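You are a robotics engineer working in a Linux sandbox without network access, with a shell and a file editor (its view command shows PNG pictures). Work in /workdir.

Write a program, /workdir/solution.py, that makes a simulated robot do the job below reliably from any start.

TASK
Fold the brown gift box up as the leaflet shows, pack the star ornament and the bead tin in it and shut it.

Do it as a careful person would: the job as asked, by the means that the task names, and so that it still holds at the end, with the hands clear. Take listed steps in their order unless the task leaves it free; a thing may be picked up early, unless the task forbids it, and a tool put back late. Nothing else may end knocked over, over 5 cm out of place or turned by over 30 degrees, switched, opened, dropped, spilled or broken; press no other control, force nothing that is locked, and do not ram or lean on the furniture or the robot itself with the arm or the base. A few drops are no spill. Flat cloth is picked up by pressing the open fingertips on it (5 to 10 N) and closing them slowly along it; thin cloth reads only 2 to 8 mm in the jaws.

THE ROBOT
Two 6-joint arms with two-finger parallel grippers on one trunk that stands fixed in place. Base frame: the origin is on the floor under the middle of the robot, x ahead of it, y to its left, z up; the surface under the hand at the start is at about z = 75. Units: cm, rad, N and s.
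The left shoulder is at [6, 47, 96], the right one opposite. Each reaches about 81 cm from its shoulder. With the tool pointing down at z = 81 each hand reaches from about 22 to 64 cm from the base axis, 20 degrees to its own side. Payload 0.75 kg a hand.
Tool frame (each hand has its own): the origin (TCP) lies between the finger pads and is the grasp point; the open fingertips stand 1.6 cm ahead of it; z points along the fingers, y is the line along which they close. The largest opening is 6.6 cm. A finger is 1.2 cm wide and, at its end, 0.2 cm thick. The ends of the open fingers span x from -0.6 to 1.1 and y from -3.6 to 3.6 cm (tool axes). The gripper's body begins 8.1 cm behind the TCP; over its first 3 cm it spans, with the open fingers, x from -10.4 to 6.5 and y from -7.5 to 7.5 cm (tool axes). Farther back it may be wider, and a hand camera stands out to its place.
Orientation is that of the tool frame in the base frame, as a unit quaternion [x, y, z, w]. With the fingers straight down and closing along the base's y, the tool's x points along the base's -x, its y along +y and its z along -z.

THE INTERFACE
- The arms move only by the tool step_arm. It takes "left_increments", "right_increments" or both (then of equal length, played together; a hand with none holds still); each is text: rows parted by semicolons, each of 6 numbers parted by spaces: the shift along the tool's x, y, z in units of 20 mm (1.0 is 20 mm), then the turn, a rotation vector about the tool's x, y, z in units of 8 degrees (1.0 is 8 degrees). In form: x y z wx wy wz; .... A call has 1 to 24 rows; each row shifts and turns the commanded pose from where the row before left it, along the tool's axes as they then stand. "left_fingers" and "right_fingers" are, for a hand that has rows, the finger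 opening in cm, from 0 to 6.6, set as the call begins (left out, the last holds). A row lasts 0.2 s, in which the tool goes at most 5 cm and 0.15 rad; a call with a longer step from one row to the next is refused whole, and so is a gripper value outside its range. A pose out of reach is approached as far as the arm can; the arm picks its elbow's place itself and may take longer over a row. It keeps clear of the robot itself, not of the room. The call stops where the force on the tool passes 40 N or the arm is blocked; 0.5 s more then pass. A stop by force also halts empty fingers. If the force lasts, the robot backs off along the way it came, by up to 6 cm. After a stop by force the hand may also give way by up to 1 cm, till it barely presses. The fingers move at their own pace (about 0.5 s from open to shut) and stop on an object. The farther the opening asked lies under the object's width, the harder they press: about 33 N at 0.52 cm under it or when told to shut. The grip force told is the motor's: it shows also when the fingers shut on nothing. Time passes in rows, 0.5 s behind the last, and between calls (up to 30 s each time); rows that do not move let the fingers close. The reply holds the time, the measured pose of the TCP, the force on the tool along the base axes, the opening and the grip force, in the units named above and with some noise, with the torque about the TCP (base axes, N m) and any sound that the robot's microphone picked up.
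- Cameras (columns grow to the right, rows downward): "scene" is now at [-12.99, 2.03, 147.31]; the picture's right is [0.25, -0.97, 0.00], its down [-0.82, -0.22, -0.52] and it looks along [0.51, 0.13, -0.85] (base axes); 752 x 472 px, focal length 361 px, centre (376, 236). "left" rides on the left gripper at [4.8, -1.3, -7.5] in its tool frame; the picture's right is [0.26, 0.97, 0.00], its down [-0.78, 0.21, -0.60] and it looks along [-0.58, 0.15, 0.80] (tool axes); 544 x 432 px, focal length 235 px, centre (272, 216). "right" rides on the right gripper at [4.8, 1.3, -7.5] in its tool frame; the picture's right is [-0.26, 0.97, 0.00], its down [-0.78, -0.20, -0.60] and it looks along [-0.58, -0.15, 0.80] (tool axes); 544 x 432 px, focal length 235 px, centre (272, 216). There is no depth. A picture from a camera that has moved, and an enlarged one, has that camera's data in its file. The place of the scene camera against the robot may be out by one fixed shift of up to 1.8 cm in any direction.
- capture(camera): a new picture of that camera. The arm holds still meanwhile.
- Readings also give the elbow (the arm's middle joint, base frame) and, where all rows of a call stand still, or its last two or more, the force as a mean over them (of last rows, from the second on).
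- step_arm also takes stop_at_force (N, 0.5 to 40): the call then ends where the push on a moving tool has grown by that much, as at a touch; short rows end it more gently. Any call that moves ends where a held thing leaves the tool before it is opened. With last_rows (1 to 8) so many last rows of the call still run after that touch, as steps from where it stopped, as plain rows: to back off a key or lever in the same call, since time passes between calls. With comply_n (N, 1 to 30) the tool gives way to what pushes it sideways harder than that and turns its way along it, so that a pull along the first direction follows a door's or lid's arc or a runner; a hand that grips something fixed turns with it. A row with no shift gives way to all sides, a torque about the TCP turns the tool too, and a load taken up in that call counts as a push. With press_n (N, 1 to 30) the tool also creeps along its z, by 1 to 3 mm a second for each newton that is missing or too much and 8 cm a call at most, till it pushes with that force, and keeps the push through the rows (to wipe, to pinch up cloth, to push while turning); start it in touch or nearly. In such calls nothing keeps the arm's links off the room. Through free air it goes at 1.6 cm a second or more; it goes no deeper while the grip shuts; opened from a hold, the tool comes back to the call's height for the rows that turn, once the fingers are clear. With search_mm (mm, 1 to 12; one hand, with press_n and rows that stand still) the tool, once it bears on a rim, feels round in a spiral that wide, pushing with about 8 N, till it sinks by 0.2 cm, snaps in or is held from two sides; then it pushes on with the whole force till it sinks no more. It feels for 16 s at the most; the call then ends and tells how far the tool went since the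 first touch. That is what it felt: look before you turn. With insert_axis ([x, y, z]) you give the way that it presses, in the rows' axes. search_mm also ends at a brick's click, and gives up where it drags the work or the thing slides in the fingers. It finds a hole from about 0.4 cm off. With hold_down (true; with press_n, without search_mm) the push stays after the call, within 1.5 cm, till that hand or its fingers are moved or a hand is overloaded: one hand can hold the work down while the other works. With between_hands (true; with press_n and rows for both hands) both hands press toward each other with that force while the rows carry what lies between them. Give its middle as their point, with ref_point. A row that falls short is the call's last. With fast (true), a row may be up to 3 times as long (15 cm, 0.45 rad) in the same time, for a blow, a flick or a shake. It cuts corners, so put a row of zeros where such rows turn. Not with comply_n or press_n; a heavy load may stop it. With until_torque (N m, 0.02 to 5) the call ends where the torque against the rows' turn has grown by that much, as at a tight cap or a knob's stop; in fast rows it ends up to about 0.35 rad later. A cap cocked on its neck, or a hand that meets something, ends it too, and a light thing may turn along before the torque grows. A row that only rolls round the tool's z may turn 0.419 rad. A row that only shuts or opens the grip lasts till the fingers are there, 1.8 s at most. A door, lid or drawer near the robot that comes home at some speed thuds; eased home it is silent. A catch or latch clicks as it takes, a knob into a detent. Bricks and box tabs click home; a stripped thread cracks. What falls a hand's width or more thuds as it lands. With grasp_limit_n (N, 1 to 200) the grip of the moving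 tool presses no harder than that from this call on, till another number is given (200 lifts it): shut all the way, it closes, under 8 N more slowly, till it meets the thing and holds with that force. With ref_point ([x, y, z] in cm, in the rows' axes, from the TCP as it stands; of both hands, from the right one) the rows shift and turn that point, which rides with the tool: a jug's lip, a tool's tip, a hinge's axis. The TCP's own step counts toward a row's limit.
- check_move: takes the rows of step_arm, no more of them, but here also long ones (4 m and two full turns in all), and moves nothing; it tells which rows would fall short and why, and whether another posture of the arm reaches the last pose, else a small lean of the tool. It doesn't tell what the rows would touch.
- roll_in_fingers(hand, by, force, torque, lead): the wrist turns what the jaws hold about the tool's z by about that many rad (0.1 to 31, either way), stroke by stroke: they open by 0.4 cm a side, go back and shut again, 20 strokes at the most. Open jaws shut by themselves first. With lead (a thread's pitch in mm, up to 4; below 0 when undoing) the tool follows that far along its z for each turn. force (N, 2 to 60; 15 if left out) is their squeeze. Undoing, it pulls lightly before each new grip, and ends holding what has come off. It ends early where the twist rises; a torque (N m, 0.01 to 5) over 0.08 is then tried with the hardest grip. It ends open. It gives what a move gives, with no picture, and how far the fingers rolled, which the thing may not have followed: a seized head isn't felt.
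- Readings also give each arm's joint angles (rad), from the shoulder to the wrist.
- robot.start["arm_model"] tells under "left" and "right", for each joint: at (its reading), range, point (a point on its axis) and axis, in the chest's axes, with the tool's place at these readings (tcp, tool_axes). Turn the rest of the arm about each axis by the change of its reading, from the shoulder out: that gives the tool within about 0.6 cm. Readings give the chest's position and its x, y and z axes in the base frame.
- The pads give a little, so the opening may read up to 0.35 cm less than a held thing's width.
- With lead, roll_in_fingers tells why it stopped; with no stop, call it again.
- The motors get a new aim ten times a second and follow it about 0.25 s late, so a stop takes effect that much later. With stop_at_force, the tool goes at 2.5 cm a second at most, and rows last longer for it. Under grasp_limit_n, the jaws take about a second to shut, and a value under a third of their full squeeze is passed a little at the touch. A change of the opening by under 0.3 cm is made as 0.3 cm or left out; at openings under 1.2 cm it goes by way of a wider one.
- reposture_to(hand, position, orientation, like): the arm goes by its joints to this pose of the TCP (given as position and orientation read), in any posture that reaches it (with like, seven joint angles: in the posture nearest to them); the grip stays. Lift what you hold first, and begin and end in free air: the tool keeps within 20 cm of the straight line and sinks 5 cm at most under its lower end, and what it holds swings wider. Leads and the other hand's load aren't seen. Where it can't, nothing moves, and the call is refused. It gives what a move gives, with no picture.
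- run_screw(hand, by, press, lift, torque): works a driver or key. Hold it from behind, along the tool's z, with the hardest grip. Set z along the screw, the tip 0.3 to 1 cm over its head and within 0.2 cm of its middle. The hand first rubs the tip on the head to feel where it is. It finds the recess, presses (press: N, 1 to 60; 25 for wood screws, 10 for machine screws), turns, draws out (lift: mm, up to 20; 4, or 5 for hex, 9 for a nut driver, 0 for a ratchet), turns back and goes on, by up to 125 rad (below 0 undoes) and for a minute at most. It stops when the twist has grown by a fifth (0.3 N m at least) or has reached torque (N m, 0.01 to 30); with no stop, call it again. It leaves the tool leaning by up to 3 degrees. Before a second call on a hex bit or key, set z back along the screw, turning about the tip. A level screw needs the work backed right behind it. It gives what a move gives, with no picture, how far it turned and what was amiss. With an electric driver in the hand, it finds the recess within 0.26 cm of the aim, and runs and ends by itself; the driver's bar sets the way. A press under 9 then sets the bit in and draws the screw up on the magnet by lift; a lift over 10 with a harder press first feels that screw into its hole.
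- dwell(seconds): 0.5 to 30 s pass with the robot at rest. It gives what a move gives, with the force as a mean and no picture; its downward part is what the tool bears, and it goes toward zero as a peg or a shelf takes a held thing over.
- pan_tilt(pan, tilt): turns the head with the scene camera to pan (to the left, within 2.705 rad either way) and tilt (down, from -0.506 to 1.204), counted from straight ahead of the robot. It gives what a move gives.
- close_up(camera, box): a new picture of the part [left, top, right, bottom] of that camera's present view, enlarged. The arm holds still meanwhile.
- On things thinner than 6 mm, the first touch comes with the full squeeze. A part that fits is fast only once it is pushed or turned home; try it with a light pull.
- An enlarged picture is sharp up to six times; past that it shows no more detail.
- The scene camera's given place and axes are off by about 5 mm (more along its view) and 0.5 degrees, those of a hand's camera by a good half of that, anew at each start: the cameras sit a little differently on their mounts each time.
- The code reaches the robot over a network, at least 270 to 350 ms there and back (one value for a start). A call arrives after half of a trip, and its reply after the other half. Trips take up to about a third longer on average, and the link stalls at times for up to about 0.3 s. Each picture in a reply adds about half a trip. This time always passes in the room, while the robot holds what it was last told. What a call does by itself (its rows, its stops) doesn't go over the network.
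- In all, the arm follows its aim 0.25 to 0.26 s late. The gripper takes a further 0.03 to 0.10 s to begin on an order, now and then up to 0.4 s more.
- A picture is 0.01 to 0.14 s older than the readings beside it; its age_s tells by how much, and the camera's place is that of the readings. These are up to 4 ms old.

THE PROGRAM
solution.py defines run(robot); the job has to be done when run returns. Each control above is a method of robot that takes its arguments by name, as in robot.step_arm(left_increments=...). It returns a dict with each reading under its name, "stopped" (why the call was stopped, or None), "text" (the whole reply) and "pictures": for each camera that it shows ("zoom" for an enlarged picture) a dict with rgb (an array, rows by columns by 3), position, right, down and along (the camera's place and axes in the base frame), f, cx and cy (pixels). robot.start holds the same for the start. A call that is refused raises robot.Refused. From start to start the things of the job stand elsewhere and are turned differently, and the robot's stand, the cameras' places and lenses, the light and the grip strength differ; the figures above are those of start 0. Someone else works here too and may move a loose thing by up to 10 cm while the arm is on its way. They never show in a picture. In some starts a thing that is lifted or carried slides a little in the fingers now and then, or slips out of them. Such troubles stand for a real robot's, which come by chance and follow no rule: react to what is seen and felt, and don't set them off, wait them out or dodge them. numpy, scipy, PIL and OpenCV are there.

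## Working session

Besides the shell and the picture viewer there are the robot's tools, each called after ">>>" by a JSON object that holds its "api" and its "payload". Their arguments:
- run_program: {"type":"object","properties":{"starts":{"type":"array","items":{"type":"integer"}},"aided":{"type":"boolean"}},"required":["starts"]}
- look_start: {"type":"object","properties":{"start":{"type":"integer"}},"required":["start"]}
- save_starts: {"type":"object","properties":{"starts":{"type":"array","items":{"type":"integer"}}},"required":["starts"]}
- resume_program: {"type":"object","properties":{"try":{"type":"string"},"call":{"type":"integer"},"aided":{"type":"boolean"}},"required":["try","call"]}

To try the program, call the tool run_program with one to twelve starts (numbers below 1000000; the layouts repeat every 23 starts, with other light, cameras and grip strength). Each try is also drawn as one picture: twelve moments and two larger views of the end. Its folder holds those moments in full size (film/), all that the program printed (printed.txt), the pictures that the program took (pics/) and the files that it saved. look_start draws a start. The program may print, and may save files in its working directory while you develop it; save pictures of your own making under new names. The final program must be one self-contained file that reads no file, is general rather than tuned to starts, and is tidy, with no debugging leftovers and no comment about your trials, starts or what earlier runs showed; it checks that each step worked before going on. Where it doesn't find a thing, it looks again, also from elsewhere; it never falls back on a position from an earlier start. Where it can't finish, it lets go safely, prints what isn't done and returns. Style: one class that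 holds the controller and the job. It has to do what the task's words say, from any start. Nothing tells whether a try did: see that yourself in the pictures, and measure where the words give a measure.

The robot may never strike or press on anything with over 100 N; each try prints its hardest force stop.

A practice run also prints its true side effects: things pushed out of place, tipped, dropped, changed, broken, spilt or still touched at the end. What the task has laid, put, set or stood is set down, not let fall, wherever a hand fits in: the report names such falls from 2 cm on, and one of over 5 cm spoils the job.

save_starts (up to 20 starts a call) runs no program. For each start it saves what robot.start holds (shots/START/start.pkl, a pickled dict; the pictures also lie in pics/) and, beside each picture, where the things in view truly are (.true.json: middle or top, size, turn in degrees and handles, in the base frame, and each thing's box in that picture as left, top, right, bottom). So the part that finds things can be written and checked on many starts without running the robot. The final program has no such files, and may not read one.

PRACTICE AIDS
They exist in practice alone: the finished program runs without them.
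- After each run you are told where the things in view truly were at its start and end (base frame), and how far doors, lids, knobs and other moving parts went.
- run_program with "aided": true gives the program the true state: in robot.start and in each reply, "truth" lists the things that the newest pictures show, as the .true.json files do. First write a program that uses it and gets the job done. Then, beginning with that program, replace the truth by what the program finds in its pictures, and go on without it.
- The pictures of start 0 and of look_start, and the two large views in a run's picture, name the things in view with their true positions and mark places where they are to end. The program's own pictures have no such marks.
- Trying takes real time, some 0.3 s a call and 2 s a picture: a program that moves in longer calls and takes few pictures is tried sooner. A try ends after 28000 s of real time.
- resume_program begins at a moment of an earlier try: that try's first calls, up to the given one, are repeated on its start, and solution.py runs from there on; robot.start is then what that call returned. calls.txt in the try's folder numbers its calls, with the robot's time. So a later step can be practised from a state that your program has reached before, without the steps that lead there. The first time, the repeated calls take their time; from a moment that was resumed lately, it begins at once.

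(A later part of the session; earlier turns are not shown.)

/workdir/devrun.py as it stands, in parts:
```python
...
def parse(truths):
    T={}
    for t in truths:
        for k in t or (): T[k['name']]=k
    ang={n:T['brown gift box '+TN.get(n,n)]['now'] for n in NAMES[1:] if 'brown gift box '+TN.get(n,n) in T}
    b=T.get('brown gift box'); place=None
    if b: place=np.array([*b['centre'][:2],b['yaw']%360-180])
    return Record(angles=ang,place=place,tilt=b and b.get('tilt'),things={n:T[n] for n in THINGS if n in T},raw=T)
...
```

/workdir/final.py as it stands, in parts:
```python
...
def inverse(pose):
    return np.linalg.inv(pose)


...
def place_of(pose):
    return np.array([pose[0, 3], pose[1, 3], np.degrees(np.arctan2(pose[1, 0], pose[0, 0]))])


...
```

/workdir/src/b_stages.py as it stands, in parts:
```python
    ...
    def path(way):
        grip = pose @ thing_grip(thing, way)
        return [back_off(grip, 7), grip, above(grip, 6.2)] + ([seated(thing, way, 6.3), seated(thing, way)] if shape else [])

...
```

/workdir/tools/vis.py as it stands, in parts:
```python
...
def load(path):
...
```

>>> {"api": "run_program", "payload": {"starts": [24,25,26,27,34,36], "aided": true}}

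```text
start 24: the program ran to its end; ended at 903 s after 419 calls; force stops 0; side effects: none; picture: runs/076_start24/film.png
truly, at the start (base frame, cm): brown gift box middle [50.9, -16.5, 75.1], turned -176.0 degrees; star ornament middle [41.8, 10.1, 76.4], turned -79.0 degrees; brown gift box inside top [50.9, -16.6, 75.3], turned -176.0 degrees; bead tin middle [51.1, 10.3, 76.4], turned -89.0 degrees; ornament board middle [46.6, 10.2, 75.3], turned -89.0 degrees; brown gift box right front ear middle [40.0, -6.4, 75.1], turned to -0.0 degrees (shut 90.0, open 0.0); brown gift box right side middle [40.7, -17.1, 75.1], turned to -0.0 degrees (shut 90.0, open 0.0); folded yellow t-shirt middle [45.0, 26.5, 78.1], turned -89.0 degrees; brown gift box inner wall middle [49.8, 0.0, 75.1], turned to 0.0 degrees (shut 90.0, open 0.0); folded red t-shirt middle [46.0, 26.9, 76.0], turned -91.0 degrees; brown gift box right back ear middle [41.4, -27.8, 75.1], turned to 0.0 degrees (shut 90.0, open 0.0); brown gift box wall top middle [50.0, -2.9, 75.1], turned to -0.0 degrees (shut 90.0, open 0.0); brown gift box front wall middle [50.2, -5.7, 75.1], turned to -0.0 degrees (shut 90.0, open 0.0); brown gift box back wall middle [51.6, -27.2, 75.1], turned to -0.0 degrees (shut 90.0, open 0.0); brown gift box right lid wing middle [43.2, -38.3, 75.1], turned to 0.0 degrees (shut 90.0, open 0.0)
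truly, at the end (base frame, cm): brown gift box middle [42.2, -14.6, 75.1], turned -180.0 degrees; star ornament middle [41.2, 9.1, 76.4], turned -75.0 degrees; brown gift box inside top [42.2, -14.8, 75.3], turned -180.0 degrees; bead tin middle [51.1, 10.3, 76.4], turned -89.0 degrees; brown gift box right lid wing middle [33.1, -36.0, 75.2], turned to 0.4 degrees (shut 90.0, open 0.0); brown gift box lid flap middle [42.4, -45.3, 75.2], turned to 0.0 degrees (shut 90.0, open 0.0); brown gift box lid middle [42.3, -35.6, 75.1], turned to -0.0 degrees (shut 90.0, open 0.0); paint dabber middle [44.0, -54.5, 78.9], turned 90.0 degrees; brown gift box right back ear middle [37.4, -22.7, 77.7], turned to 86.7 degrees (shut 90.0, open 0.0); folded yellow t-shirt middle [45.0, 26.5, 78.1], turned -89.0 degrees; brown gift box back wall middle [42.2, -25.4, 75.1], turned to -0.0 degrees (shut 90.0, open 0.0); folded red t-shirt middle [46.0, 26.9, 76.0], turned -91.0 degrees; brown gift box left back ear middle [47.0, -22.6, 77.7], turned to 86.5 degrees (shut 90.0, open 0.0); brown gift box left lid wing middle [51.5, -35.8, 75.2], turned to 0.7 degrees (shut 90.0, open 0.0); brown gift box right side middle [34.5, -14.7, 77.7], turned to 90.4 degrees (shut 90.0, open 0.0); orange beaker middle [54.0, -56.0, 77.3], turned 90.0 degrees
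truly, parts that move: brown gift box right front ear turns from 90 (shut) to 0 (open) degrees: -0 at the start, -3.1 to 145.6 on the way, 89.6 at the end; brown gift box right side turns from 90 (shut) to 0 (open) degrees: -0 at the start, -0 to 134.3 on the way, 90.4 at the end; brown gift box inner wall turns from 90 (shut) to 0 (open) degrees: 0 at the start, 0 to 137.2 on the way, 86.4 at the end; brown gift box right back ear turns from 90 (shut) to 0 (open) degrees: 0 at the start, -0.3 to 148 on the way, 86.7 at the end; brown gift box wall top turns from 90 (shut) to 0 (open) degrees: -0 at the start, -0.2 to 94.2 on the way, 92.8 at the end; brown gift box front wall turns from 90 (shut) to 0 (open) degrees: -0 at the start, -1.8 to 90.7 on the way, 89.5 at the end; brown gift box back wall turns from 90 (shut) to 0 (open) degrees: -0 at the start, -1.4 to 2 on the way, -0 at the end; brown gift box right lid wing turns from 90 (shut) to 0 (open) degrees: 0 at the start, 0 to 0.4 on the way, 0.4 at the end
Traceback (most recent call last):
  File "/workdir/devrun.py", line 108, in launch
    try: d.run()
         ~~~~~^^
  File "/workdir/final.py", line 1911, in run
    while goals and self.insist(*goals[0]):
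                    ~~~~~~~~~~~^^^^^^^^^^^
  File "/workdir/devrun.py", line 100, in insist
    return super().insist(goal,lack,logged,min(tries,getattr(s,'TRIES',99)))
           ~~~~~~~~~~~~~~^^^^^^^^^^^^^^^^^^^^^^^^^^^^^^^^^^^^^^^^^^^^^^^^^^^
  File "/workdir/final.py", line 1467, in insist
    self.review()
    ~~~~~~~~~~~^^
  File "/workdir/final.py", line 1455, in review
    self.refit([view] + views * stayed, searching=True)
    ~~~~~~~~~~^^^^^^^^^^^^^^^^^^^^^^^^^^^^^^^^^^^^^^^^^
  File "/workdir/devrun.py", line 66, in refit
    t=time.time(); super().refit(views,released); t=time.time()-t; note=''
                   ~~~~~~~~~~~~~^^^^^^^^^^^^^^^^
  File "/workdir/final.py", line 1209, in refit
    for index in [ANGLES.start + NAMES.index(name) - 1 for name in ('top', 'inner')] * self.locked():
                 ~~~~~~~~~~~~~~~~~~~~~~~~~~~~~~~~~~~~~~~~~~~~~~~~~~~~~~~~~~~~~~~~~~~~^~~~~~~~~~~~~~~
TypeError: can't multiply sequence by non-int of type 'numpy.bool'
[419 902s] END real 629

start 25: the program ran to its end; ended at 932 s after 423 calls; force stops 0; side effects: none; picture: runs/076_start25/film.png
truly, at the start (base frame, cm): brown gift box middle [44.9, -12.9, 75.1], turned -170.0 degrees; star ornament middle [35.8, 12.6, 76.4], turned -78.0 degrees; brown gift box inside top [44.9, -13.1, 75.3], turned -170.0 degrees; bead tin middle [45.1, 12.9, 76.4], turned -88.0 degrees; ornament board middle [40.6, 12.8, 75.3], turned -88.0 degrees; brown gift box inner wall middle [42.2, 3.3, 75.1], turned to 0.0 degrees (shut 90.0, open 0.0); brown gift box wall top middle [42.7, 0.5, 75.1], turned to -0.0 degrees (shut 90.0, open 0.0); brown gift box right front ear middle [33.1, -4.0, 75.1], turned to -0.0 degrees (shut 90.0, open 0.0);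 brown gift box front wall middle [43.1, -2.3, 75.1], turned to -0.0 degrees (shut 90.0, open 0.0); folded yellow t-shirt middle [40.0, 31.5, 78.1], turned -89.0 degrees; brown gift box right side middle [34.8, -14.6, 75.1], turned to -0.0 degrees (shut 90.0, open 0.0); folded red t-shirt middle [41.0, 31.9, 76.0], turned -91.0 degrees; brown gift box left front ear middle [53.2, -0.6, 75.1], turned to -0.0 degrees (shut 90.0, open 0.0); brown gift box right back ear middle [36.6, -25.1, 75.1], turned to 0.0 degrees (shut 90.0, open 0.0); brown gift box back wall middle [46.7, -23.5, 75.1], turned to -0.0 degrees (shut 90.0, open 0.0); brown gift box left side middle [55.0, -11.2, 75.1], turned to -0.0 degrees (shut 90.0, open 0.0)
truly, at the end (base frame, cm): brown gift box middle [38.5, -8.8, 75.1], turned -148.0 degrees; star ornament middle [35.8, 12.6, 76.4], turned -78.0 degrees; brown gift box inside top [38.6, -8.9, 75.3], turned -148.0 degrees; bead tin middle [45.1, 12.9, 76.4], turned -88.0 degrees; paint dabber middle [39.0, -49.5, 78.9], turned 90.0 degrees; folded yellow t-shirt middle [40.0, 31.5, 78.1], turned -89.0 degrees; folded red t-shirt middle [41.0, 31.9, 76.0], turned -91.0 degrees; brown gift box right lid wing middle [42.2, -31.6, 75.2], turned to 1.0 degrees (shut 90.0, open 0.0); orange beaker middle [49.0, -51.0, 77.3], turned 90.0 degrees; brown gift box right back ear middle [38.8, -18.1, 77.7], turned to 85.8 degrees (shut 90.0, open 0.0); brown gift box right side middle [32.1, -12.9, 77.7], turned to 89.4 degrees (shut 90.0, open 0.0); brown gift box lid middle [49.8, -26.4, 75.1], turned to -0.0 degrees (shut 90.0, open 0.0); brown gift box lid flap middle [55.0, -34.6, 75.2], turned to 0.3 degrees (shut 90.0, open 0.0); brown gift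 box back wall middle [44.3, -17.8, 75.1], turned to 0.0 degrees (shut 90.0, open 0.0); ornament board middle [40.6, 12.8, 75.3], turned -88.0 degrees; brown gift box left back ear middle [46.9, -12.9, 77.7], turned to 86.6 degrees (shut 90.0, open 0.0)
truly, parts that move: brown gift box inner wall turns from 90 (shut) to 0 (open) degrees: 0 at the start, -0.6 to 111.6 on the way, 89.3 at the end; brown gift box wall top turns from 90 (shut) to 0 (open) degrees: -0 at the start, -0.1 to 90.6 on the way, 89.9 at the end; brown gift box right front ear turns from 90 (shut) to 0 (open) degrees: -0 at the start, -3.2 to 146.2 on the way, 89.6 at the end; brown gift box front wall turns from 90 (shut) to 0 (open) degrees: -0 at the start, -1.6 to 90.5 on the way, 89.4 at the end; brown gift box right side turns from 90 (shut) to 0 (open) degrees: -0 at the start, -0.1 to 137 on the way, 89.4 at the end; brown gift box left front ear turns from 90 (shut) to 0 (open) degrees: -0 at the start, -2.5 to 146.7 on the way, 89.6 at the end; brown gift box right back ear turns from 90 (shut) to 0 (open) degrees: 0 at the start, -3.3 to 146.5 on the way, 85.8 at the end; brown gift box back wall turns from 90 (shut) to 0 (open) degrees: -0 at the start, -2 to 2.1 on the way, 0 at the end
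Traceback (most recent call last):
  File "/workdir/devrun.py", line 108, in launch
    try: d.run()
         ~~~~~^^
  File "/workdir/final.py", line 1911, in run
    while goals and self.insist(*goals[0]):
                    ~~~~~~~~~~~^^^^^^^^^^^
  File "/workdir/devrun.py", line 100, in insist
    return super().insist(goal,lack,logged,min(tries,getattr(s,'TRIES',99)))
           ~~~~~~~~~~~~~~^^^^^^^^^^^^^^^^^^^^^^^^^^^^^^^^^^^^^^^^^^^^^^^^^^^
  File "/workdir/final.py", line 1467, in insist
    self.review()
    ~~~~~~~~~~~^^
  File "/workdir/final.py", line 1455, in review
    self.refit([view] + views * stayed, searching=True)
    ~~~~~~~~~~^^^^^^^^^^^^^^^^^^^^^^^^^^^^^^^^^^^^^^^^^
  File "/workdir/devrun.py", line 66, in refit
    t=time.time(); super().refit(views,released); t=time.time()-t; note=''
                   ~~~~~~~~~~~~~^^^^^^^^^^^^^^^^
  File "/workdir/final.py", line 1209, in refit
    for index in [ANGLES.start + NAMES.index(name) - 1 for name in ('top', 'inner')] * self.locked():
                 ~~~~~~~~~~~~~~~~~~~~~~~~~~~~~~~~~~~~~~~~~~~~~~~~~~~~~~~~~~~~~~~~~~~~^~~~~~~~~~~~~~~
TypeError: can't multiply sequence by non-int of type 'numpy.bool'
[423 931s] END real 656

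start 26: the program ran to its end; ended at 847 s after 387 calls; force stops 0; side effects: none; picture: runs/076_start26/film.png
truly, at the start (base frame, cm): brown gift box middle [41.7, -22.1, 75.1], turned -147.0 degrees; star ornament middle [38.1, 6.4, 76.4], turned -69.0 degrees; brown gift box inside top [41.8, -22.3, 75.3], turned -147.0 degrees; bead tin middle [47.2, 8.3, 76.4], turned -79.0 degrees; brown gift box back wall middle [47.6, -31.1, 75.1], turned to -0.0 degrees (shut 90.0, open 0.0); brown gift box right back ear middle [39.1, -36.6, 75.1], turned to 0.0 degrees (shut 90.0, open 0.0); brown gift box right side middle [33.2, -27.7, 75.1], turned to -0.0 degrees (shut 90.0, open 0.0); brown gift box left back ear middle [56.1, -25.4, 75.1], turned to 0.0 degrees (shut 90.0, open 0.0); brown gift box lid middle [53.2, -39.6, 75.1], turned to 0.0 degrees (shut 90.0, open 0.0); brown gift box right lid wing middle [45.8, -44.9, 75.1], turned to 0.0 degrees (shut 90.0, open 0.0); brown gift box left side middle [50.3, -16.5, 75.1], turned to -0.0 degrees (shut 90.0, open 0.0); brown gift box front wall middle [35.9, -13.1, 75.1], turned to -0.0 degrees (shut 90.0, open 0.0); brown gift box right front ear middle [27.3, -18.7, 75.1], turned to -0.0 degrees (shut 90.0, open 0.0); brown gift box inner wall middle [32.7, -8.3, 75.1], turned to 0.0 degrees (shut 90.0, open 0.0); ornament board middle [42.8, 7.4, 75.3], turned -79.0 degrees; brown gift box wall top middle [34.3, -10.7, 75.1], turned to -0.0 degrees (shut 90.0, open 0.0)
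truly, at the end (base frame, cm): brown gift box middle [38.0, -13.1, 75.1], turned -134.0 degrees; star ornament middle [38.1, 6.4, 76.4], turned -69.0 degrees; brown gift box inside top [38.1, -13.2, 75.3], turned -134.0 degrees; bead tin middle [47.2, 8.3, 76.4], turned -79.0 degrees; paint dabber middle [39.0, -54.5, 78.9], turned 90.0 degrees; folded yellow t-shirt middle [40.0, 26.5, 78.1], turned -89.0 degrees; folded red t-shirt middle [41.0, 26.9, 76.0], turned -91.0 degrees; brown gift box right side middle [32.7, -18.5, 77.7], turned to 91.4 degrees (shut 90.0, open 0.0); brown gift box right back ear middle [40.4, -22.1, 77.6], turned to 87.0 degrees (shut 90.0, open 0.0); brown gift box right lid wing middle [46.8, -34.5, 75.2], turned to 0.6 degrees (shut 90.0, open 0.0); orange beaker middle [49.0, -56.0, 77.3], turned 90.0 degrees; brown gift box back wall middle [45.7, -20.6, 75.1], turned to -0.0 degrees (shut 90.0, open 0.0); brown gift box wall top middle [32.4, -7.6, 80.2], turned to 91.4 degrees (shut 90.0, open 0.0); brown gift box lid middle [52.9, -27.8, 75.1], turned to 0.0 degrees (shut 90.0, open 0.0); brown gift box left back ear middle [47.0, -15.3, 77.6], turned to 86.8 degrees (shut 90.0, open 0.0); brown gift box inner wall middle [32.7, -7.9, 77.7], turned to 87.8 degrees (shut 90.0, open 0.0)
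truly, parts that move: brown gift box back wall turns from 90 (shut) to 0 (open) degrees: -0 at the start, -0.9 to 0.7 on the way, -0 at the end; brown gift box right back ear turns from 90 (shut) to 0 (open) degrees: 0 at the start, -0.1 to 148.5 on the way, 87 at the end; brown gift box right side turns from 90 (shut) to 0 (open) degrees: -0 at the start, -0 to 133.9 on the way, 91.4 at the end; brown gift box left back ear turns from 90 (shut) to 0 (open) degrees: 0 at the start, -2.7 to 148.4 on the way, 86.8 at the end; brown gift box lid turns from 90 (shut) to 0 (open) degrees: 0 at the start, -0.1 to 0.2 on the way, 0 at the end; brown gift box right lid wing turns from 90 (shut) to 0 (open) degrees: 0 at the start, 0 to 0.8 on the way, 0.6 at the end; brown gift box left side turns from 90 (shut) to 0 (open) degrees: -0 at the start, -0 to 136.5 on the way, 91 at the end; brown gift box front wall turns from 90 (shut) to 0 (open) degrees: -0 at the start, -1.4 to 90.6 on the way, 89.5 at the end
Traceback (most recent call last):
  File "/workdir/devrun.py", line 108, in launch
    try: d.run()
         ~~~~~^^
  File "/workdir/final.py", line 1911, in run
    while goals and self.insist(*goals[0]):
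                    ~~~~~~~~~~~^^^^^^^^^^^
  File "/workdir/devrun.py", line 100, in insist
    return super().insist(goal,lack,logged,min(tries,getattr(s,'TRIES',99)))
           ~~~~~~~~~~~~~~^^^^^^^^^^^^^^^^^^^^^^^^^^^^^^^^^^^^^^^^^^^^^^^^^^^
  File "/workdir/final.py", line 1467, in insist
    self.review()
    ~~~~~~~~~~~^^
  File "/workdir/final.py", line 1455, in review
    self.refit([view] + views * stayed, searching=True)
    ~~~~~~~~~~^^^^^^^^^^^^^^^^^^^^^^^^^^^^^^^^^^^^^^^^^
  File "/workdir/devrun.py", line 66, in refit
    t=time.time(); super().refit(views,released); t=time.time()-t; note=''
                   ~~~~~~~~~~~~~^^^^^^^^^^^^^^^^
  File "/workdir/final.py", line 1209, in refit
    for index in [ANGLES.start + NAMES.index(name) - 1 for name in ('top', 'inner')] * self.locked():
                 ~~~~~~~~~~~~~~~~~~~~~~~~~~~~~~~~~~~~~~~~~~~~~~~~~~~~~~~~~~~~~~~~~~~~^~~~~~~~~~~~~~~
TypeError: can't multiply sequence by non-int of type 'numpy.bool'
[387 846s] END real 573

start 27: the program ran to its end; ended at 883 s after 387 calls; force stops 0; side effects: none; picture: runs/076_start27/film.png
truly, at the start (base frame, cm): brown gift box middle [43.4, -6.1, 75.1], turned 166.0 degrees; star ornament middle [37.6, 19.4, 76.4], turned -81.0 degrees; brown gift box inside top [43.4, -6.3, 75.3], turned 166.0 degrees; bead tin middle [46.8, 19.3, 76.4], turned -91.0 degrees; brown gift box right side middle [33.5, -3.7, 75.1], turned to -0.0 degrees (shut 90.0, open 0.0); brown gift box right back ear middle [30.9, -14.0, 75.1], turned to 0.0 degrees (shut 90.0, open 0.0); ornament board middle [42.3, 19.3, 75.3], turned -91.0 degrees; brown gift box right front ear middle [36.1, 6.8, 75.1], turned to -0.0 degrees (shut 90.0, open 0.0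); brown gift box back wall middle [40.8, -16.5, 75.1], turned to -0.0 degrees (shut 90.0, open 0.0); folded yellow t-shirt middle [40.0, 36.5, 78.1], turned -89.0 degrees; brown gift box right lid wing middle [29.4, -24.5, 75.1], turned to 0.0 degrees (shut 90.0, open 0.0); brown gift box inner wall middle [47.4, 9.8, 75.1], turned to 0.0 degrees (shut 90.0, open 0.0); brown gift box wall top middle [46.7, 7.1, 75.1], turned to -0.0 degrees (shut 90.0, open 0.0); brown gift box front wall middle [46.0, 4.3, 75.1], turned to -0.0 degrees (shut 90.0, open 0.0); folded red t-shirt middle [41.0, 36.9, 76.0], turned -91.0 degrees; brown gift box lid middle [38.4, -26.4, 75.1], turned to 0.0 degrees (shut 90.0, open 0.0)
truly, at the end (base frame, cm): brown gift box middle [35.3, -4.2, 75.1], turned -164.0 degrees; star ornament middle [37.6, 19.4, 76.4], turned -81.0 degrees; brown gift box inside top [35.3, -4.4, 75.3], turned -164.0 degrees; bead tin middle [46.8, 19.3, 76.4], turned -91.0 degrees; paint dabber middle [39.0, -44.5, 78.9], turned 90.0 degrees; folded yellow t-shirt middle [40.0, 36.5, 78.1], turned -89.0 degrees; folded red t-shirt middle [41.0, 36.9, 76.0], turned -91.0 degrees; brown gift box right lid wing middle [32.3, -27.2, 75.2], turned to 0.7 degrees (shut 90.0, open 0.0); brown gift box lid flap middle [43.6, -33.7, 75.2], turned to 0.1 degrees (shut 90.0, open 0.0); orange beaker middle [49.0, -46.0, 77.3], turned 90.0 degrees; brown gift box lid middle [41.0, -24.3, 75.1], turned to -0.0 degrees (shut 90.0, open 0.0); brown gift box right back ear middle [32.9, -13.2, 77.6], turned to 86.2 degrees (shut 90.0, open 0.0); ornament board middle [42.3, 19.3, 75.3], turned -91.0 degrees; brown gift box back wall middle [38.2, -14.5, 75.1], turned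 to 0.0 degrees (shut 90.0, open 0.0); brown gift box left lid wing middle [49.9, -22.1, 75.2], turned to 0.7 degrees (shut 90.0, open 0.0); brown gift box left back ear middle [42.1, -10.6, 77.7], turned to 86.3 degrees (shut 90.0, open 0.0)
truly, parts that move: brown gift box right side turns from 90 (shut) to 0 (open) degrees: -0 at the start, -0 to 138.4 on the way, 91.2 at the end; brown gift box right back ear turns from 90 (shut) to 0 (open) degrees: 0 at the start, -5.5 to 147.2 on the way, 86.2 at the end; brown gift box right front ear turns from 90 (shut) to 0 (open) degrees: -0 at the start, -5.3 to 144.2 on the way, 89.6 at the end; brown gift box back wall turns from 90 (shut) to 0 (open) degrees: -0 at the start, -1.3 to 0.5 on the way, 0 at the end; brown gift box right lid wing turns from 90 (shut) to 0 (open) degrees: 0 at the start, 0 to 0.9 on the way, 0.7 at the end; brown gift box inner wall turns from 90 (shut) to 0 (open) degrees: 0 at the start, 0 to 136.8 on the way, 86.9 at the end; brown gift box wall top turns from 90 (shut) to 0 (open) degrees: -0 at the start, -0.2 to 93 on the way, 92.3 at the end; brown gift box front wall turns from 90 (shut) to 0 (open) degrees: -0 at the start, -1.1 to 91.2 on the way, 89.5 at the end
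Traceback (most recent call last):
  File "/workdir/devrun.py", line 108, in launch
    try: d.run()
         ~~~~~^^
  File "/workdir/final.py", line 1911, in run
    while goals and self.insist(*goals[0]):
                    ~~~~~~~~~~~^^^^^^^^^^^
  File "/workdir/devrun.py", line 100, in insist
    return super().insist(goal,lack,logged,min(tries,getattr(s,'TRIES',99)))
           ~~~~~~~~~~~~~~^^^^^^^^^^^^^^^^^^^^^^^^^^^^^^^^^^^^^^^^^^^^^^^^^^^
  File "/workdir/final.py", line 1467, in insist
    self.review()
    ~~~~~~~~~~~^^
  File "/workdir/final.py", line 1455, in review
    self.refit([view] + views * stayed, searching=True)
    ~~~~~~~~~~^^^^^^^^^^^^^^^^^^^^^^^^^^^^^^^^^^^^^^^^^
  File "/workdir/devrun.py", line 66, in refit
    t=time.time(); super().refit(views,released); t=time.time()-t; note=''
                   ~~~~~~~~~~~~~^^^^^^^^^^^^^^^^
  File "/workdir/final.py", line 1209, in refit
    for index in [ANGLES.start + NAMES.index(name) - 1 for name in ('top', 'inner')] * self.locked():
                 ~~~~~~~~~~~~~~~~~~~~~~~~~~~~~~~~~~~~~~~~~~~~~~~~~~~~~~~~~~~~~~~~~~~~^~~~~~~~~~~~~~~
TypeError: can't multiply sequence by non-int of type 'numpy.bool'
[387 882s] END real 628

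start 34: the program ran to its end; ended at 1026 s after 466 calls; force stops 0; side effects: none; picture: runs/076_start34/film.png
truly, at the start (base frame, cm): brown gift box middle [44.2, -23.8, 75.1], turned -158.0 degrees; star ornament middle [44.8, 4.0, 76.4], turned -87.0 degrees; brown gift box inside top [44.2, -23.9, 75.3], turned -158.0 degrees; bead tin middle [54.0, 2.8, 76.4], turned -97.0 degrees; folded yellow t-shirt middle [40.0, 21.5, 78.1], turned -89.0 degrees; folded red t-shirt middle [41.0, 21.9, 76.0], turned -91.0 degrees; brown gift box right side middle [34.7, -27.6, 75.1], turned to -0.0 degrees (shut 90.0, open 0.0); brown gift box right front ear middle [30.7, -17.7, 75.1], turned to -0.0 degrees (shut 90.0, open 0.0); ornament board middle [49.6, 3.4, 75.3], turned -97.0 degrees; brown gift box front wall middle [40.1, -13.8, 75.1], turned to -0.0 degrees (shut 90.0, open 0.0); brown gift box inner wall middle [38.0, -8.5, 75.1], turned to 0.0 degrees (shut 90.0, open 0.0); brown gift box wall top middle [39.0, -11.2, 75.1], turned to -0.0 degrees (shut 90.0, open 0.0); brown gift box right back ear middle [38.8, -37.5, 75.1], turned to 0.0 degrees (shut 90.0, open 0.0); brown gift box back wall middle [48.2, -33.7, 75.1], turned to -0.0 degrees (shut 90.0, open 0.0); brown gift box left side middle [53.6, -19.9, 75.1], turned to -0.0 degrees (shut 90.0, open 0.0); brown gift box left front ear middle [49.6, -10.0, 75.1], turned to -0.0 degrees (shut 90.0, open 0.0)
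truly, at the end (base frame, cm): brown gift box middle [39.2, -13.6, 75.1], turned 166.0 degrees; star ornament middle [44.8, 4.0, 76.4], turned -87.0 degrees; brown gift box inside top [39.1, -13.7, 75.3], turned 166.0 degrees; bead tin middle [54.0, 2.8, 76.4], turned -97.0 degrees; brown gift box lid flap middle [31.9, -43.3, 75.2], turned to 0.0 degrees (shut 90.0, open 0.0); brown gift box right lid wing middle [25.2, -32.0, 75.2], turned to 0.8 degrees (shut 90.0, open 0.0); brown gift box lid middle [34.2, -33.9, 75.1], turned to -0.0 degrees (shut 90.0, open 0.0); brown gift box left lid wing middle [43.0, -36.4, 75.2], turned to 0.6 degrees (shut 90.0, open 0.0); paint dabber middle [39.0, -59.5, 78.9], turned 90.0 degrees; brown gift box right back ear middle [32.6, -20.2, 77.6], turned to 85.6 degrees (shut 90.0, open 0.0); folded yellow t-shirt middle [40.0, 21.5, 78.1], turned -89.0 degrees; brown gift box back wall middle [36.6, -24.0, 75.1], turned to -0.0 degrees (shut 90.0, open 0.0); brown gift box left back ear middle [41.9, -22.4, 77.6], turned to 86.9 degrees (shut 90.0, open 0.0); folded red t-shirt middle [41.0, 21.9, 76.0], turned -91.0 degrees; brown gift box right side middle [31.8, -11.8, 77.7], turned to 91.2 degrees (shut 90.0, open 0.0); orange beaker middle [49.0, -61.0, 77.3], turned 90.0 degrees
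truly, parts that move: brown gift box right side turns from 90 (shut) to 0 (open) degrees: -0 at the start, -0 to 136.7 on the way, 91.2 at the end; brown gift box right front ear turns from 90 (shut) to 0 (open) degrees: -0 at the start, -2.8 to 143.9 on the way, 89.6 at the end; brown gift box front wall turns from 90 (shut) to 0 (open) degrees: -0 at the start, -1.5 to 90.7 on the way, 89.5 at the end; brown gift box inner wall turns from 90 (shut) to 0 (open) degrees: 0 at the start, 0 to 133 on the way, 88.6 at the end; brown gift box wall top turns from 90 (shut) to 0 (open) degrees: -0 at the start, -0.2 to 92 on the way, 90.6 at the end; brown gift box right back ear turns from 90 (shut) to 0 (open) degrees: 0 at the start, -2.9 to 146 on the way, 85.6 at the end; brown gift box back wall turns from 90 (shut) to 0 (open) degrees: -0 at the start, -1.4 to 1.2 on the way, -0 at the end; brown gift box left side turns from 90 (shut) to 0 (open) degrees: -0 at the start, -0 to 136 on the way, 91.2 at the end
Traceback (most recent call last):
  File "/workdir/devrun.py", line 108, in launch
    try: d.run()
         ~~~~~^^
  File "/workdir/final.py", line 1911, in run
    while goals and self.insist(*goals[0]):
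                    ~~~~~~~~~~~^^^^^^^^^^^
  File "/workdir/devrun.py", line 100, in insist
    return super().insist(goal,lack,logged,min(tries,getattr(s,'TRIES',99)))
           ~~~~~~~~~~~~~~^^^^^^^^^^^^^^^^^^^^^^^^^^^^^^^^^^^^^^^^^^^^^^^^^^^
  File "/workdir/final.py", line 1467, in insist
    self.review()
    ~~~~~~~~~~~^^
  File "/workdir/final.py", line 1455, in review
    self.refit([view] + views * stayed, searching=True)
    ~~~~~~~~~~^^^^^^^^^^^^^^^^^^^^^^^^^^^^^^^^^^^^^^^^^
  File "/workdir/devrun.py", line 66, in refit
    t=time.time(); super().refit(views,released); t=time.time()-t; note=''
                   ~~~~~~~~~~~~~^^^^^^^^^^^^^^^^
  File "/workdir/final.py", line 1209, in refit
    for index in [ANGLES.start + NAMES.index(name) - 1 for name in ('top', 'inner')] * self.locked():
                 ~~~~~~~~~~~~~~~~~~~~~~~~~~~~~~~~~~~~~~~~~~~~~~~~~~~~~~~~~~~~~~~~~~~~^~~~~~~~~~~~~~~
TypeError: can't multiply sequence by non-int of type 'numpy.bool'
[466 1026s] END real 695

start 36: the program ran to its end; ended at 909 s after 422 calls; force stops 0; side effects: dabber was pushed out of place; dabber cup was pushed out of place; picture: runs/076_start36/film.png
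truly, at the start (base frame, cm): brown gift box middle [48.4, -24.7, 75.1], turned -134.0 degrees; star ornament middle [42.5, 7.2, 76.4], turned 115.0 degrees; brown gift box inside top [48.5, -24.8, 75.3], turned -134.0 degrees; bead tin middle [33.5, 4.7, 76.4], turned 105.0 degrees; ornament board middle [37.9, 5.9, 75.3], turned 105.0 degrees; brown gift box right side middle [41.3, -32.1, 75.1], turned to -0.0 degrees (shut 90.0, open 0.0); brown gift box inner wall middle [36.5, -13.3, 75.1], turned to 0.0 degrees (shut 90.0, open 0.0); brown gift box right front ear middle [33.5, -24.6, 75.1], turned to -0.0 degrees (shut 90.0, open 0.0); brown gift box left front ear middle [47.6, -9.9, 75.1], turned to -0.0 degrees (shut 90.0, open 0.0); brown gift box wall top middle [38.5, -15.3, 75.1], turned to -0.0 degrees (shut 90.0, open 0.0); folded yellow t-shirt middle [40.0, 26.5, 78.1], turned -89.0 degrees; brown gift box front wall middle [40.6, -17.3, 75.1], turned to -0.0 degrees (shut 90.0, open 0.0); brown gift box right back ear middle [49.0, -39.4, 75.1], turned to 0.0 degrees (shut 90.0, open 0.0); folded red t-shirt middle [41.0, 26.9, 76.0], turned -91.0 degrees; paint dabber middle [39.0, -54.5, 78.9], turned 90.0 degrees; brown gift box back wall middle [56.1, -32.1, 75.1], turned to -0.0 degrees (shut 90.0, open 0.0)
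truly, at the end (base frame, cm): brown gift box middle [36.5, -13.0, 75.1], turned 179.0 degrees; star ornament middle [42.5, 7.2, 76.4], turned 115.0 degrees; brown gift box inside top [36.5, -13.2, 75.3], turned 179.0 degrees; bead tin middle [33.7, 3.3, 76.4], turned 106.0 degrees; brown gift box right lid wing middle [27.1, -34.1, 75.2], turned to 0.3 degrees (shut 90.0, open 0.0); brown gift box lid flap middle [36.1, -43.7, 75.2], turned to 0.0 degrees (shut 90.0, open 0.0); paint dabber middle [36.2, -54.5, 78.9], turned 124.0 degrees; brown gift box lid middle [36.2, -33.9, 75.1], turned to -0.0 degrees (shut 90.0, open 0.0); folded yellow t-shirt middle [40.0, 26.5, 78.1], turned -89.0 degrees; brown gift box right back ear middle [31.7, -21.0, 77.6], turned to 85.9 degrees (shut 90.0, open 0.0); orange beaker middle [41.9, -58.1, 77.3], turned 147.0 degrees; folded red t-shirt middle [41.0, 26.9, 76.0], turned -91.0 degrees; brown gift box left lid wing middle [45.4, -34.4, 75.2], turned to 0.5 degrees (shut 90.0, open 0.0); brown gift box back wall middle [36.4, -23.7, 75.1], turned to 0.0 degrees (shut 90.0, open 0.0); brown gift box left back ear middle [41.2, -21.1, 77.7], turned to 85.3 degrees (shut 90.0, open 0.0); brown gift box right side middle [28.9, -12.9, 77.7], turned to 91.0 degrees (shut 90.0, open 0.0)
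truly, parts that move: brown gift box right side turns from 90 (shut) to 0 (open) degrees: -0 at the start, -0 to 140.6 on the way, 91 at the end; brown gift box inner wall turns from 90 (shut) to 0 (open) degrees: 0 at the start, 0 to 132.4 on the way, 86.7 at the end; brown gift box right front ear turns from 90 (shut) to 0 (open) degrees: -0 at the start, -8.8 to 146.1 on the way, 89.6 at the end; brown gift box left front ear turns from 90 (shut) to 0 (open) degrees: -0 at the start, -5.5 to 145.2 on the way, 89.6 at the end; brown gift box wall top turns from 90 (shut) to 0 (open) degrees: -0 at the start, -0.1 to 93.9 on the way, 92.5 at the end; brown gift box front wall turns from 90 (shut) to 0 (open) degrees: -0 at the start, -0.8 to 90.7 on the way, 89.5 at the end; brown gift box right back ear turns from 90 (shut) to 0 (open) degrees: 0 at the start, -9 to 147.5 on the way, 85.9 at the end; brown gift box back wall turns from 90 (shut) to 0 (open) degrees: -0 at the start, -1.4 to 0.6 on the way, 0 at the end
Trying to let go: a move fell short.
Traceback (most recent call last):
  File "/workdir/devrun.py", line 108, in launch
    try: d.run()
         ~~~~~^^
  File "/workdir/final.py", line 1911, in run
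    while goals and self.insist(*goals[0]):
                    ~~~~~~~~~~~^^^^^^^^^^^
  File "/workdir/devrun.py", line 100, in insist
    return super().insist(goal,lack,logged,min(tries,getattr(s,'TRIES',99)))
           ~~~~~~~~~~~~~~^^^^^^^^^^^^^^^^^^^^^^^^^^^^^^^^^^^^^^^^^^^^^^^^^^^
  File "/workdir/final.py", line 1467, in insist
    self.review()
    ~~~~~~~~~~~^^
  File "/workdir/final.py", line 1455, in review
    self.refit([view] + views * stayed, searching=True)
    ~~~~~~~~~~^^^^^^^^^^^^^^^^^^^^^^^^^^^^^^^^^^^^^^^^^
  File "/workdir/devrun.py", line 66, in refit
    t=time.time(); super().refit(views,released); t=time.time()-t; note=''
                   ~~~~~~~~~~~~~^^^^^^^^^^^^^^^^
  File "/workdir/final.py", line 1209, in refit
    for index in [ANGLES.start + NAMES.index(name) - 1 for name in ('top', 'inner')] * self.locked():
                 ~~~~~~~~~~~~~~~~~~~~~~~~~~~~~~~~~~~~~~~~~~~~~~~~~~~~~~~~~~~~~~~~~~~~^~~~~~~~~~~~~~~
TypeError: can't multiply sequence by non-int of type 'numpy.bool'
[422 909s] END real 618
```

```bash
cd /workdir; python tools/sum.py 076
```

```text
== 076_start24 [419 902s] END real 629 hauls 9
   rside(77,57,42) lside(76,57,41) looseinner(24,7) front(20,20,20)
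     [8 18s] fit 2 l 0s true [ 50.9 -16.5 4. ] perr [-1.3 -0.8 -1.7] | 
     [317 709s] fit 39 r 0s true [ 43. -10.5 0. ] perr [-1.4 0.5 0.6] TILT1 | front=0(-0) top=12(+6) inner=95(-8)
== 076_start25 [423 931s] END real 656 hauls 10
   rside(77,78,53) lside(77,58,41,2) looseinner(24,9) front(20,20,20)
     [5 10s] fit 1 s 0s true [ 44.9 -12.9 10. ] perr [ 0.7 1.4 -0.8] | 
== 076_start26 [387 846s] END real 573 hauls 8
   rside(77,56,42) lside(77,72,52) looseinner(23,9) front(20,20,20)
== 076_start27 [387 882s] END real 628 hauls 8
   rside(77,55,41,1) lside(76,55) looseinner(24,7) front(20,20,20)
     [5 10s] fit 1 s 0s true [ 43.4 -6.1 -14. ] perr [-2.1 -0.1 0. ] | 
== 076_start34 [466 1026s] END real 695 hauls 10
   rside(77,56,42,1) lside(77,82,73,55,40,2) looseinner(25,9) front(20,20,20)
     [182 432s] fit 23 s 0s true [ 34.8 -21.9 0. ] perr [ 1.1 -0.4 -1.1] | lid=0(+3) Rw=1(+3) Ls=80(+11) Lb=-1(+4)
     [450 993s] fit 54 r 0s true [ 39.2 -13.6 -14. ] perr [ 0.2 0.3 -0.8] TILT1 | front=91(+2) top=58(-3) inner=122(-2) Rs=92(-1) Rf=90(-7) Ls=92(-1) Lf=90
== 076_start36 [422 909s] END real 618 hauls 11
   rside(77,55,40,1) lside(76,55) looseinner(24,8) front(20,20,20)
     [5 9s] fit 1 s 0s true [ 48.4 -24.7 46. ] perr [-0.1 2.4 0.9] | 
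     414 892s TEXT left hand out of reach, approached as far as the arm can: row 4 (row 4: the arm would meet the robots body; s
     414 892s TROUBLE let go a move fell short @ go, play, play, send, send
```

```bash
cd /workdir; grep -E "haul|BEGIN" runs/076_start36/log.txt | sed -e 's/  */ /g' | cut -c1-150; python - <<'EOF'
import sys,glob,pickle; sys.path.insert(0,'/workdir')
from devrun import *
for run in ('076_start36','076_start24'):
  last={}
  for f in sorted(glob.glob(f'/workdir/runs/{run}/fit*.pkl')):
    r=pickle.load(open(f,'rb')); T=parse([v['truth'] for v in r['views']])
    for n,t in T.raw.items():
        if 'gift box' in n: continue
        c=np.array(t['centre'])
        if n in last and np.abs(c-last[n][0]).max()>.25: print(run,last[n][1],f[-10:-4],r['step'],n,last[n][0],c)
        last[n]=c,f[-10:-4]
  print(r['mat'])
EOF
```

```text
[12 27s] BEGIN pinch right side [ 48.5 -23.9 46.8] cost 0.1 ['right 0 0 180']
[27 89s] BEGIN pinch right side [ 48.8 -23.5 46.4] cost 0.1 ['right 0 0 180']
[44 123s] BEGIN pinch right side [ 49.1 -23.3 46.7] cost 0.3 ['right 0 0 0']
[54 147s] haul right [ 49.1 -23.4 46.7] -> [ 47. -19. -37.5]
[58 162s] haul right [ 47. -19. -37.5] -> [ 47. -19. -37.5]
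[62 169s] BEGIN bend right side [ 47. -19.3 -38. ] cost 0.1 ['right 0 0 0']
[72 195s] haul right [ 46.9 -19.3 -38. ] -> [ 47. -19. -37.5]
[76 202s] BEGIN pinch left side [ 47.3 -19.4 -38.1] cost 0.1 ['right 0 0 180']
[94 239s] BEGIN pinch left side [ 46.9 -19.2 -38.2] cost 0.2 ['right 0 0 180']
[107 263s] haul right [ 46.8 -19.2 -38.1] -> [ 47. -19. -37.5]
[111 278s] haul right [ 47. -19. -37.5] -> [ 47. -19. -37.5]
[124 302s] haul right [ 47.2 -19. -37.7] -> [ 49. -16. -22.5]
[128 309s] BEGIN ear right back ear [ 49.1 -16.2 -23.3] cost 1.5 ['right 0 180', 'left -4 17 34 135 0 0']
[154 364s] BEGIN ear left back ear [ 49.4 -16.7 -23.9] cost 1.5 ['right 0 180', 'left -4 17 34 180 135 180']
[186 438s] haul right [ 49.4 -16.7 -23.6] -> [ 43. -19. 37.5]
[190 445s] BEGIN pinch inner [ 43. -18.9 36.9] cost 0.1 ['right 0 0 0']
[208 482s] BEGIN pinch inner [ 43. -19. 37.] cost 0.1 ['right 0 0 0']
[226 518s] BEGIN ear right front ear [ 43.1 -19.4 37.3] cost 4.2 ['right 12 0', 'left 4 11 34 45 0 0']
[254 578s] BEGIN ear left front ear [ 42.8 -19.6 35.1] cost 3.0 ['right 6 0', 'left -4 11 34 90 0 180']
[284 640s] BEGIN curl [ 42.8 -19.7 35.1] cost 6.6 ['left 1 32 0']
[293 660s] haul left [ 42.8 -19.7 35.1] -> [ 37. -16. 52.5]
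[319 714s] haul right [ 37. -15.8 52.5] -> [ 49. -13. -7.5]
[333 737s] haul right [ 49. -13. -7.3] -> [ 49. -13. -7.5]
[337 744s] BEGIN push [ 49.1 -13.1 -7.8] cost 7.0 ['left 4 -30 0', 'right 0 -4 4 135 45 0']
[368 806s] haul right [ 49.1 -13.2 -8.2] -> [ 37. -13. -0.]
[372 813s] BEGIN roll [ 37.3 -13. -0.4] cost 2.9 ['left 0 -40 180', 'right 0 180', 'right 6 7.5 4 270 135 0']
076_start36 fit008 fit009 pinch right side paint dabber [ 39.  -54.5  78.9] [ 36.2 -54.5  78.9]
076_start36 fit007 fit009 pinch right side orange beaker [ 49.  -56.   77.3] [ 41.9 -58.1  77.3]
076_start36 fit036 fit037 curl bead tin [33.5  4.7 76.4] [33.7  3.3 76.4]
[[ 28.  -49.5]
 [ 74.5  15. ]]
076_start24 fit044 fit045 push star ornament [41.8 10.1 76.4] [41.2  9.1 76.4]
[[ 32.  -49.5]
 [ 78.5  15. ]]
```

```bash
cd /workdir; python - <<'EOF'
import sys,glob,pickle; sys.path.insert(0,'/workdir')
from devrun import *
for run in sorted(glob.glob('/workdir/runs/076*')):
  last=None; board=None
  for f in sorted(glob.glob(f'{run}/fit*.pkl')):
    r=pickle.load(open(f,'rb')); T=parse([v['truth'] for v in r['views']])
    if 'ornament board' in T.raw and board is None: board=T.raw['ornament board']; print(run,board['centre'],board['size'],board['yaw'])
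    s=' '.join('%s%s'%(place_of(inverse(b[0])).round(1),(2*b[2][:2]).round(1)) for b in r['clutter'])
    if s!=last: print('  ',f[-7:-4],r['step'][:12],' '.join(s.split()),r['mat'].ravel())
    last=s
EOF
```

```text
   001   [ 33.5 -49.5  80.   14.5]
/workdir/runs/076_start24 [46.6, 10.2, 75.3] [8.0, 18.0, 0.6] -89.0
   002  [48. 10. 90.][ 8.6 19.6] [ 33.5 -49.5  80.   15. ]
   008 pinch right  [46.5 9.5 90. ][ 8.6 19.6] [ 32.  -49.5  78.5  14.5]
   022 ear left bac [46.2 10. 90. ][ 8.6 19.1] [ 32.  -49.5  78.5  15. ]
/workdir/runs/076_start25 [40.6, 12.8, 75.3] [8.0, 18.0, 0.6] -88.0
   001   [ 28.5 -45.   76.5  21.5]
   002  [41.6 14.2 2.4][19.2 9. ] [ 28.  -43.5  75.   21.5]
   008 pinch right  [40.5 13. 90. ][ 8.6 18.6] [ 27. -45.  74.  20.]
   014 pinch left s [40.5 13.3 2.4][18.9 8.9] [ 27.  -44.5  74.   20.5]
   018 ear right ba [40.5 13.2 90. ][ 9.1 18.6] [ 27.  -44.5  74.   20.5]
   021 ear left bac [40.8 13. 90. ][ 8.6 19.1] [ 27. -45.  74.  20.]
   030 pinch inner [40.5 12.8 2.4][18.9 8.9] [ 27. -45.  74.  20.]
   035 ear right fr [40.5 13. 90. ][ 8.6 18.6] [ 27. -45.  74.  20.]
   040 curl [40.5 12.8 2.4][18.9 8.9] [ 27. -45.  74.  20.]
   001   [ 29.  -51.5  75.5  14. ]
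/workdir/runs/076_start26 [42.8, 7.4, 75.3] [8.0, 18.0, 0.6] -79.0
   002  [43.6 6.8 10.6][20.1 9.6] [ 28.  -50.   74.5  14. ]
   008 pinch right  [42.5 7.7 11.3][19.9 9.5] [ 27. -49.  73.  15.]
   016 pinch left s [42.5 7.6 11.3][20. 9.5] [ 27.  -49.5  73.   15. ]
   034 curl [43.3 7.4 10.3][19.9 9.6] [ 28.  -49.5  74.   14.5]
   037 curl [43.4 7.3 11.3][20. 9.5] [ 28.  -49.5  74.   14.5]
/workdir/runs/076_start27 [42.3, 19.3, 75.3] [8.0, 18.0, 0.6] -91.0
   001   [ 26.  -40.5  73.5  25.5]
   002  [40.5 19.2 90. ][ 9.1 18.6] [ 25.5 -40.   72.   25. ]
   008 pinch right  [42.2 19. 90. ][ 8.6 19.1] [ 27.  -40.   74.   24.5]
   022 ear left bac [42.3 19.2 87.9][ 8.9 19.3] [ 27.  -40.   74.   24.5]
   026 pinch inner [42.2 19. 90. ][ 8.6 19.1] [ 27.  -40.   74.   24.5]
   001   [ 27.5 -57.   75.5   9. ]
/workdir/runs/076_start34 [49.6, 3.4, 75.3] [8.0, 18.0, 0.6] -97.0
   002  [49.5 2.4 82.6][ 9.4 19.6] [ 27.  -55.5  73.5   9. ]
   008 pinch right  [50.4 2.9 82.4][ 9.3 19.6] [ 28.  -55.   74.5   9.5]
   020 pinch left s [50.5 2.9 81.9][ 9.4 19.6] [ 28.  -55.   74.5   9.5]
   040 ear left fro [50.4 3.4 82.9][ 9.3 19.6] [ 28.  -54.5  74.5  10. ]
   050 push [50.5 3.4 82.6][ 9.4 19.6] [ 28.  -54.5  75.   10. ]
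   001   [ 27.5 -47.5  74.5  17.5]
/workdir/runs/076_start36 [37.9, 5.9, 75.3] [8.0, 18.0, 0.6] 105.0
   002  [37.8 8.1 15.9][19.5 9.2] [ 27.  -47.5  74.   17.5]
   008 pinch right  [37.9 6.8 15.9][19.3 9.1] [ 27.5 -49.   74.   16. ]
   014 pinch left s [37.9 6.6 15.9][19.3 9.1] [ 27.5 -49.   74.5  16. ]
   021 ear left bac [38.4 6.1 15.3][19.2 9.1] [ 28.  -49.5  74.5  15. ]
   024 ear left bac [38.5 6. 15.3][19.2 9.1] [ 28.  -49.5  74.5  15. ]
   036 curl [38.6 5.9 15.5][19.3 9.1] [ 28.  -49.5  74.5  15. ]
   039 curl [38.6 5.9 15.9][19.3 9.1] [ 28.  -49.5  74.5  15. ]
   041 curl [38.6 5.9 15.9][19.3 9.2] [ 28.  -49.5  74.5  15. ]
   046 push [38.6 5.9 15.5][19.3 9.2] [ 28.  -49.5  74.5  15. ]
```

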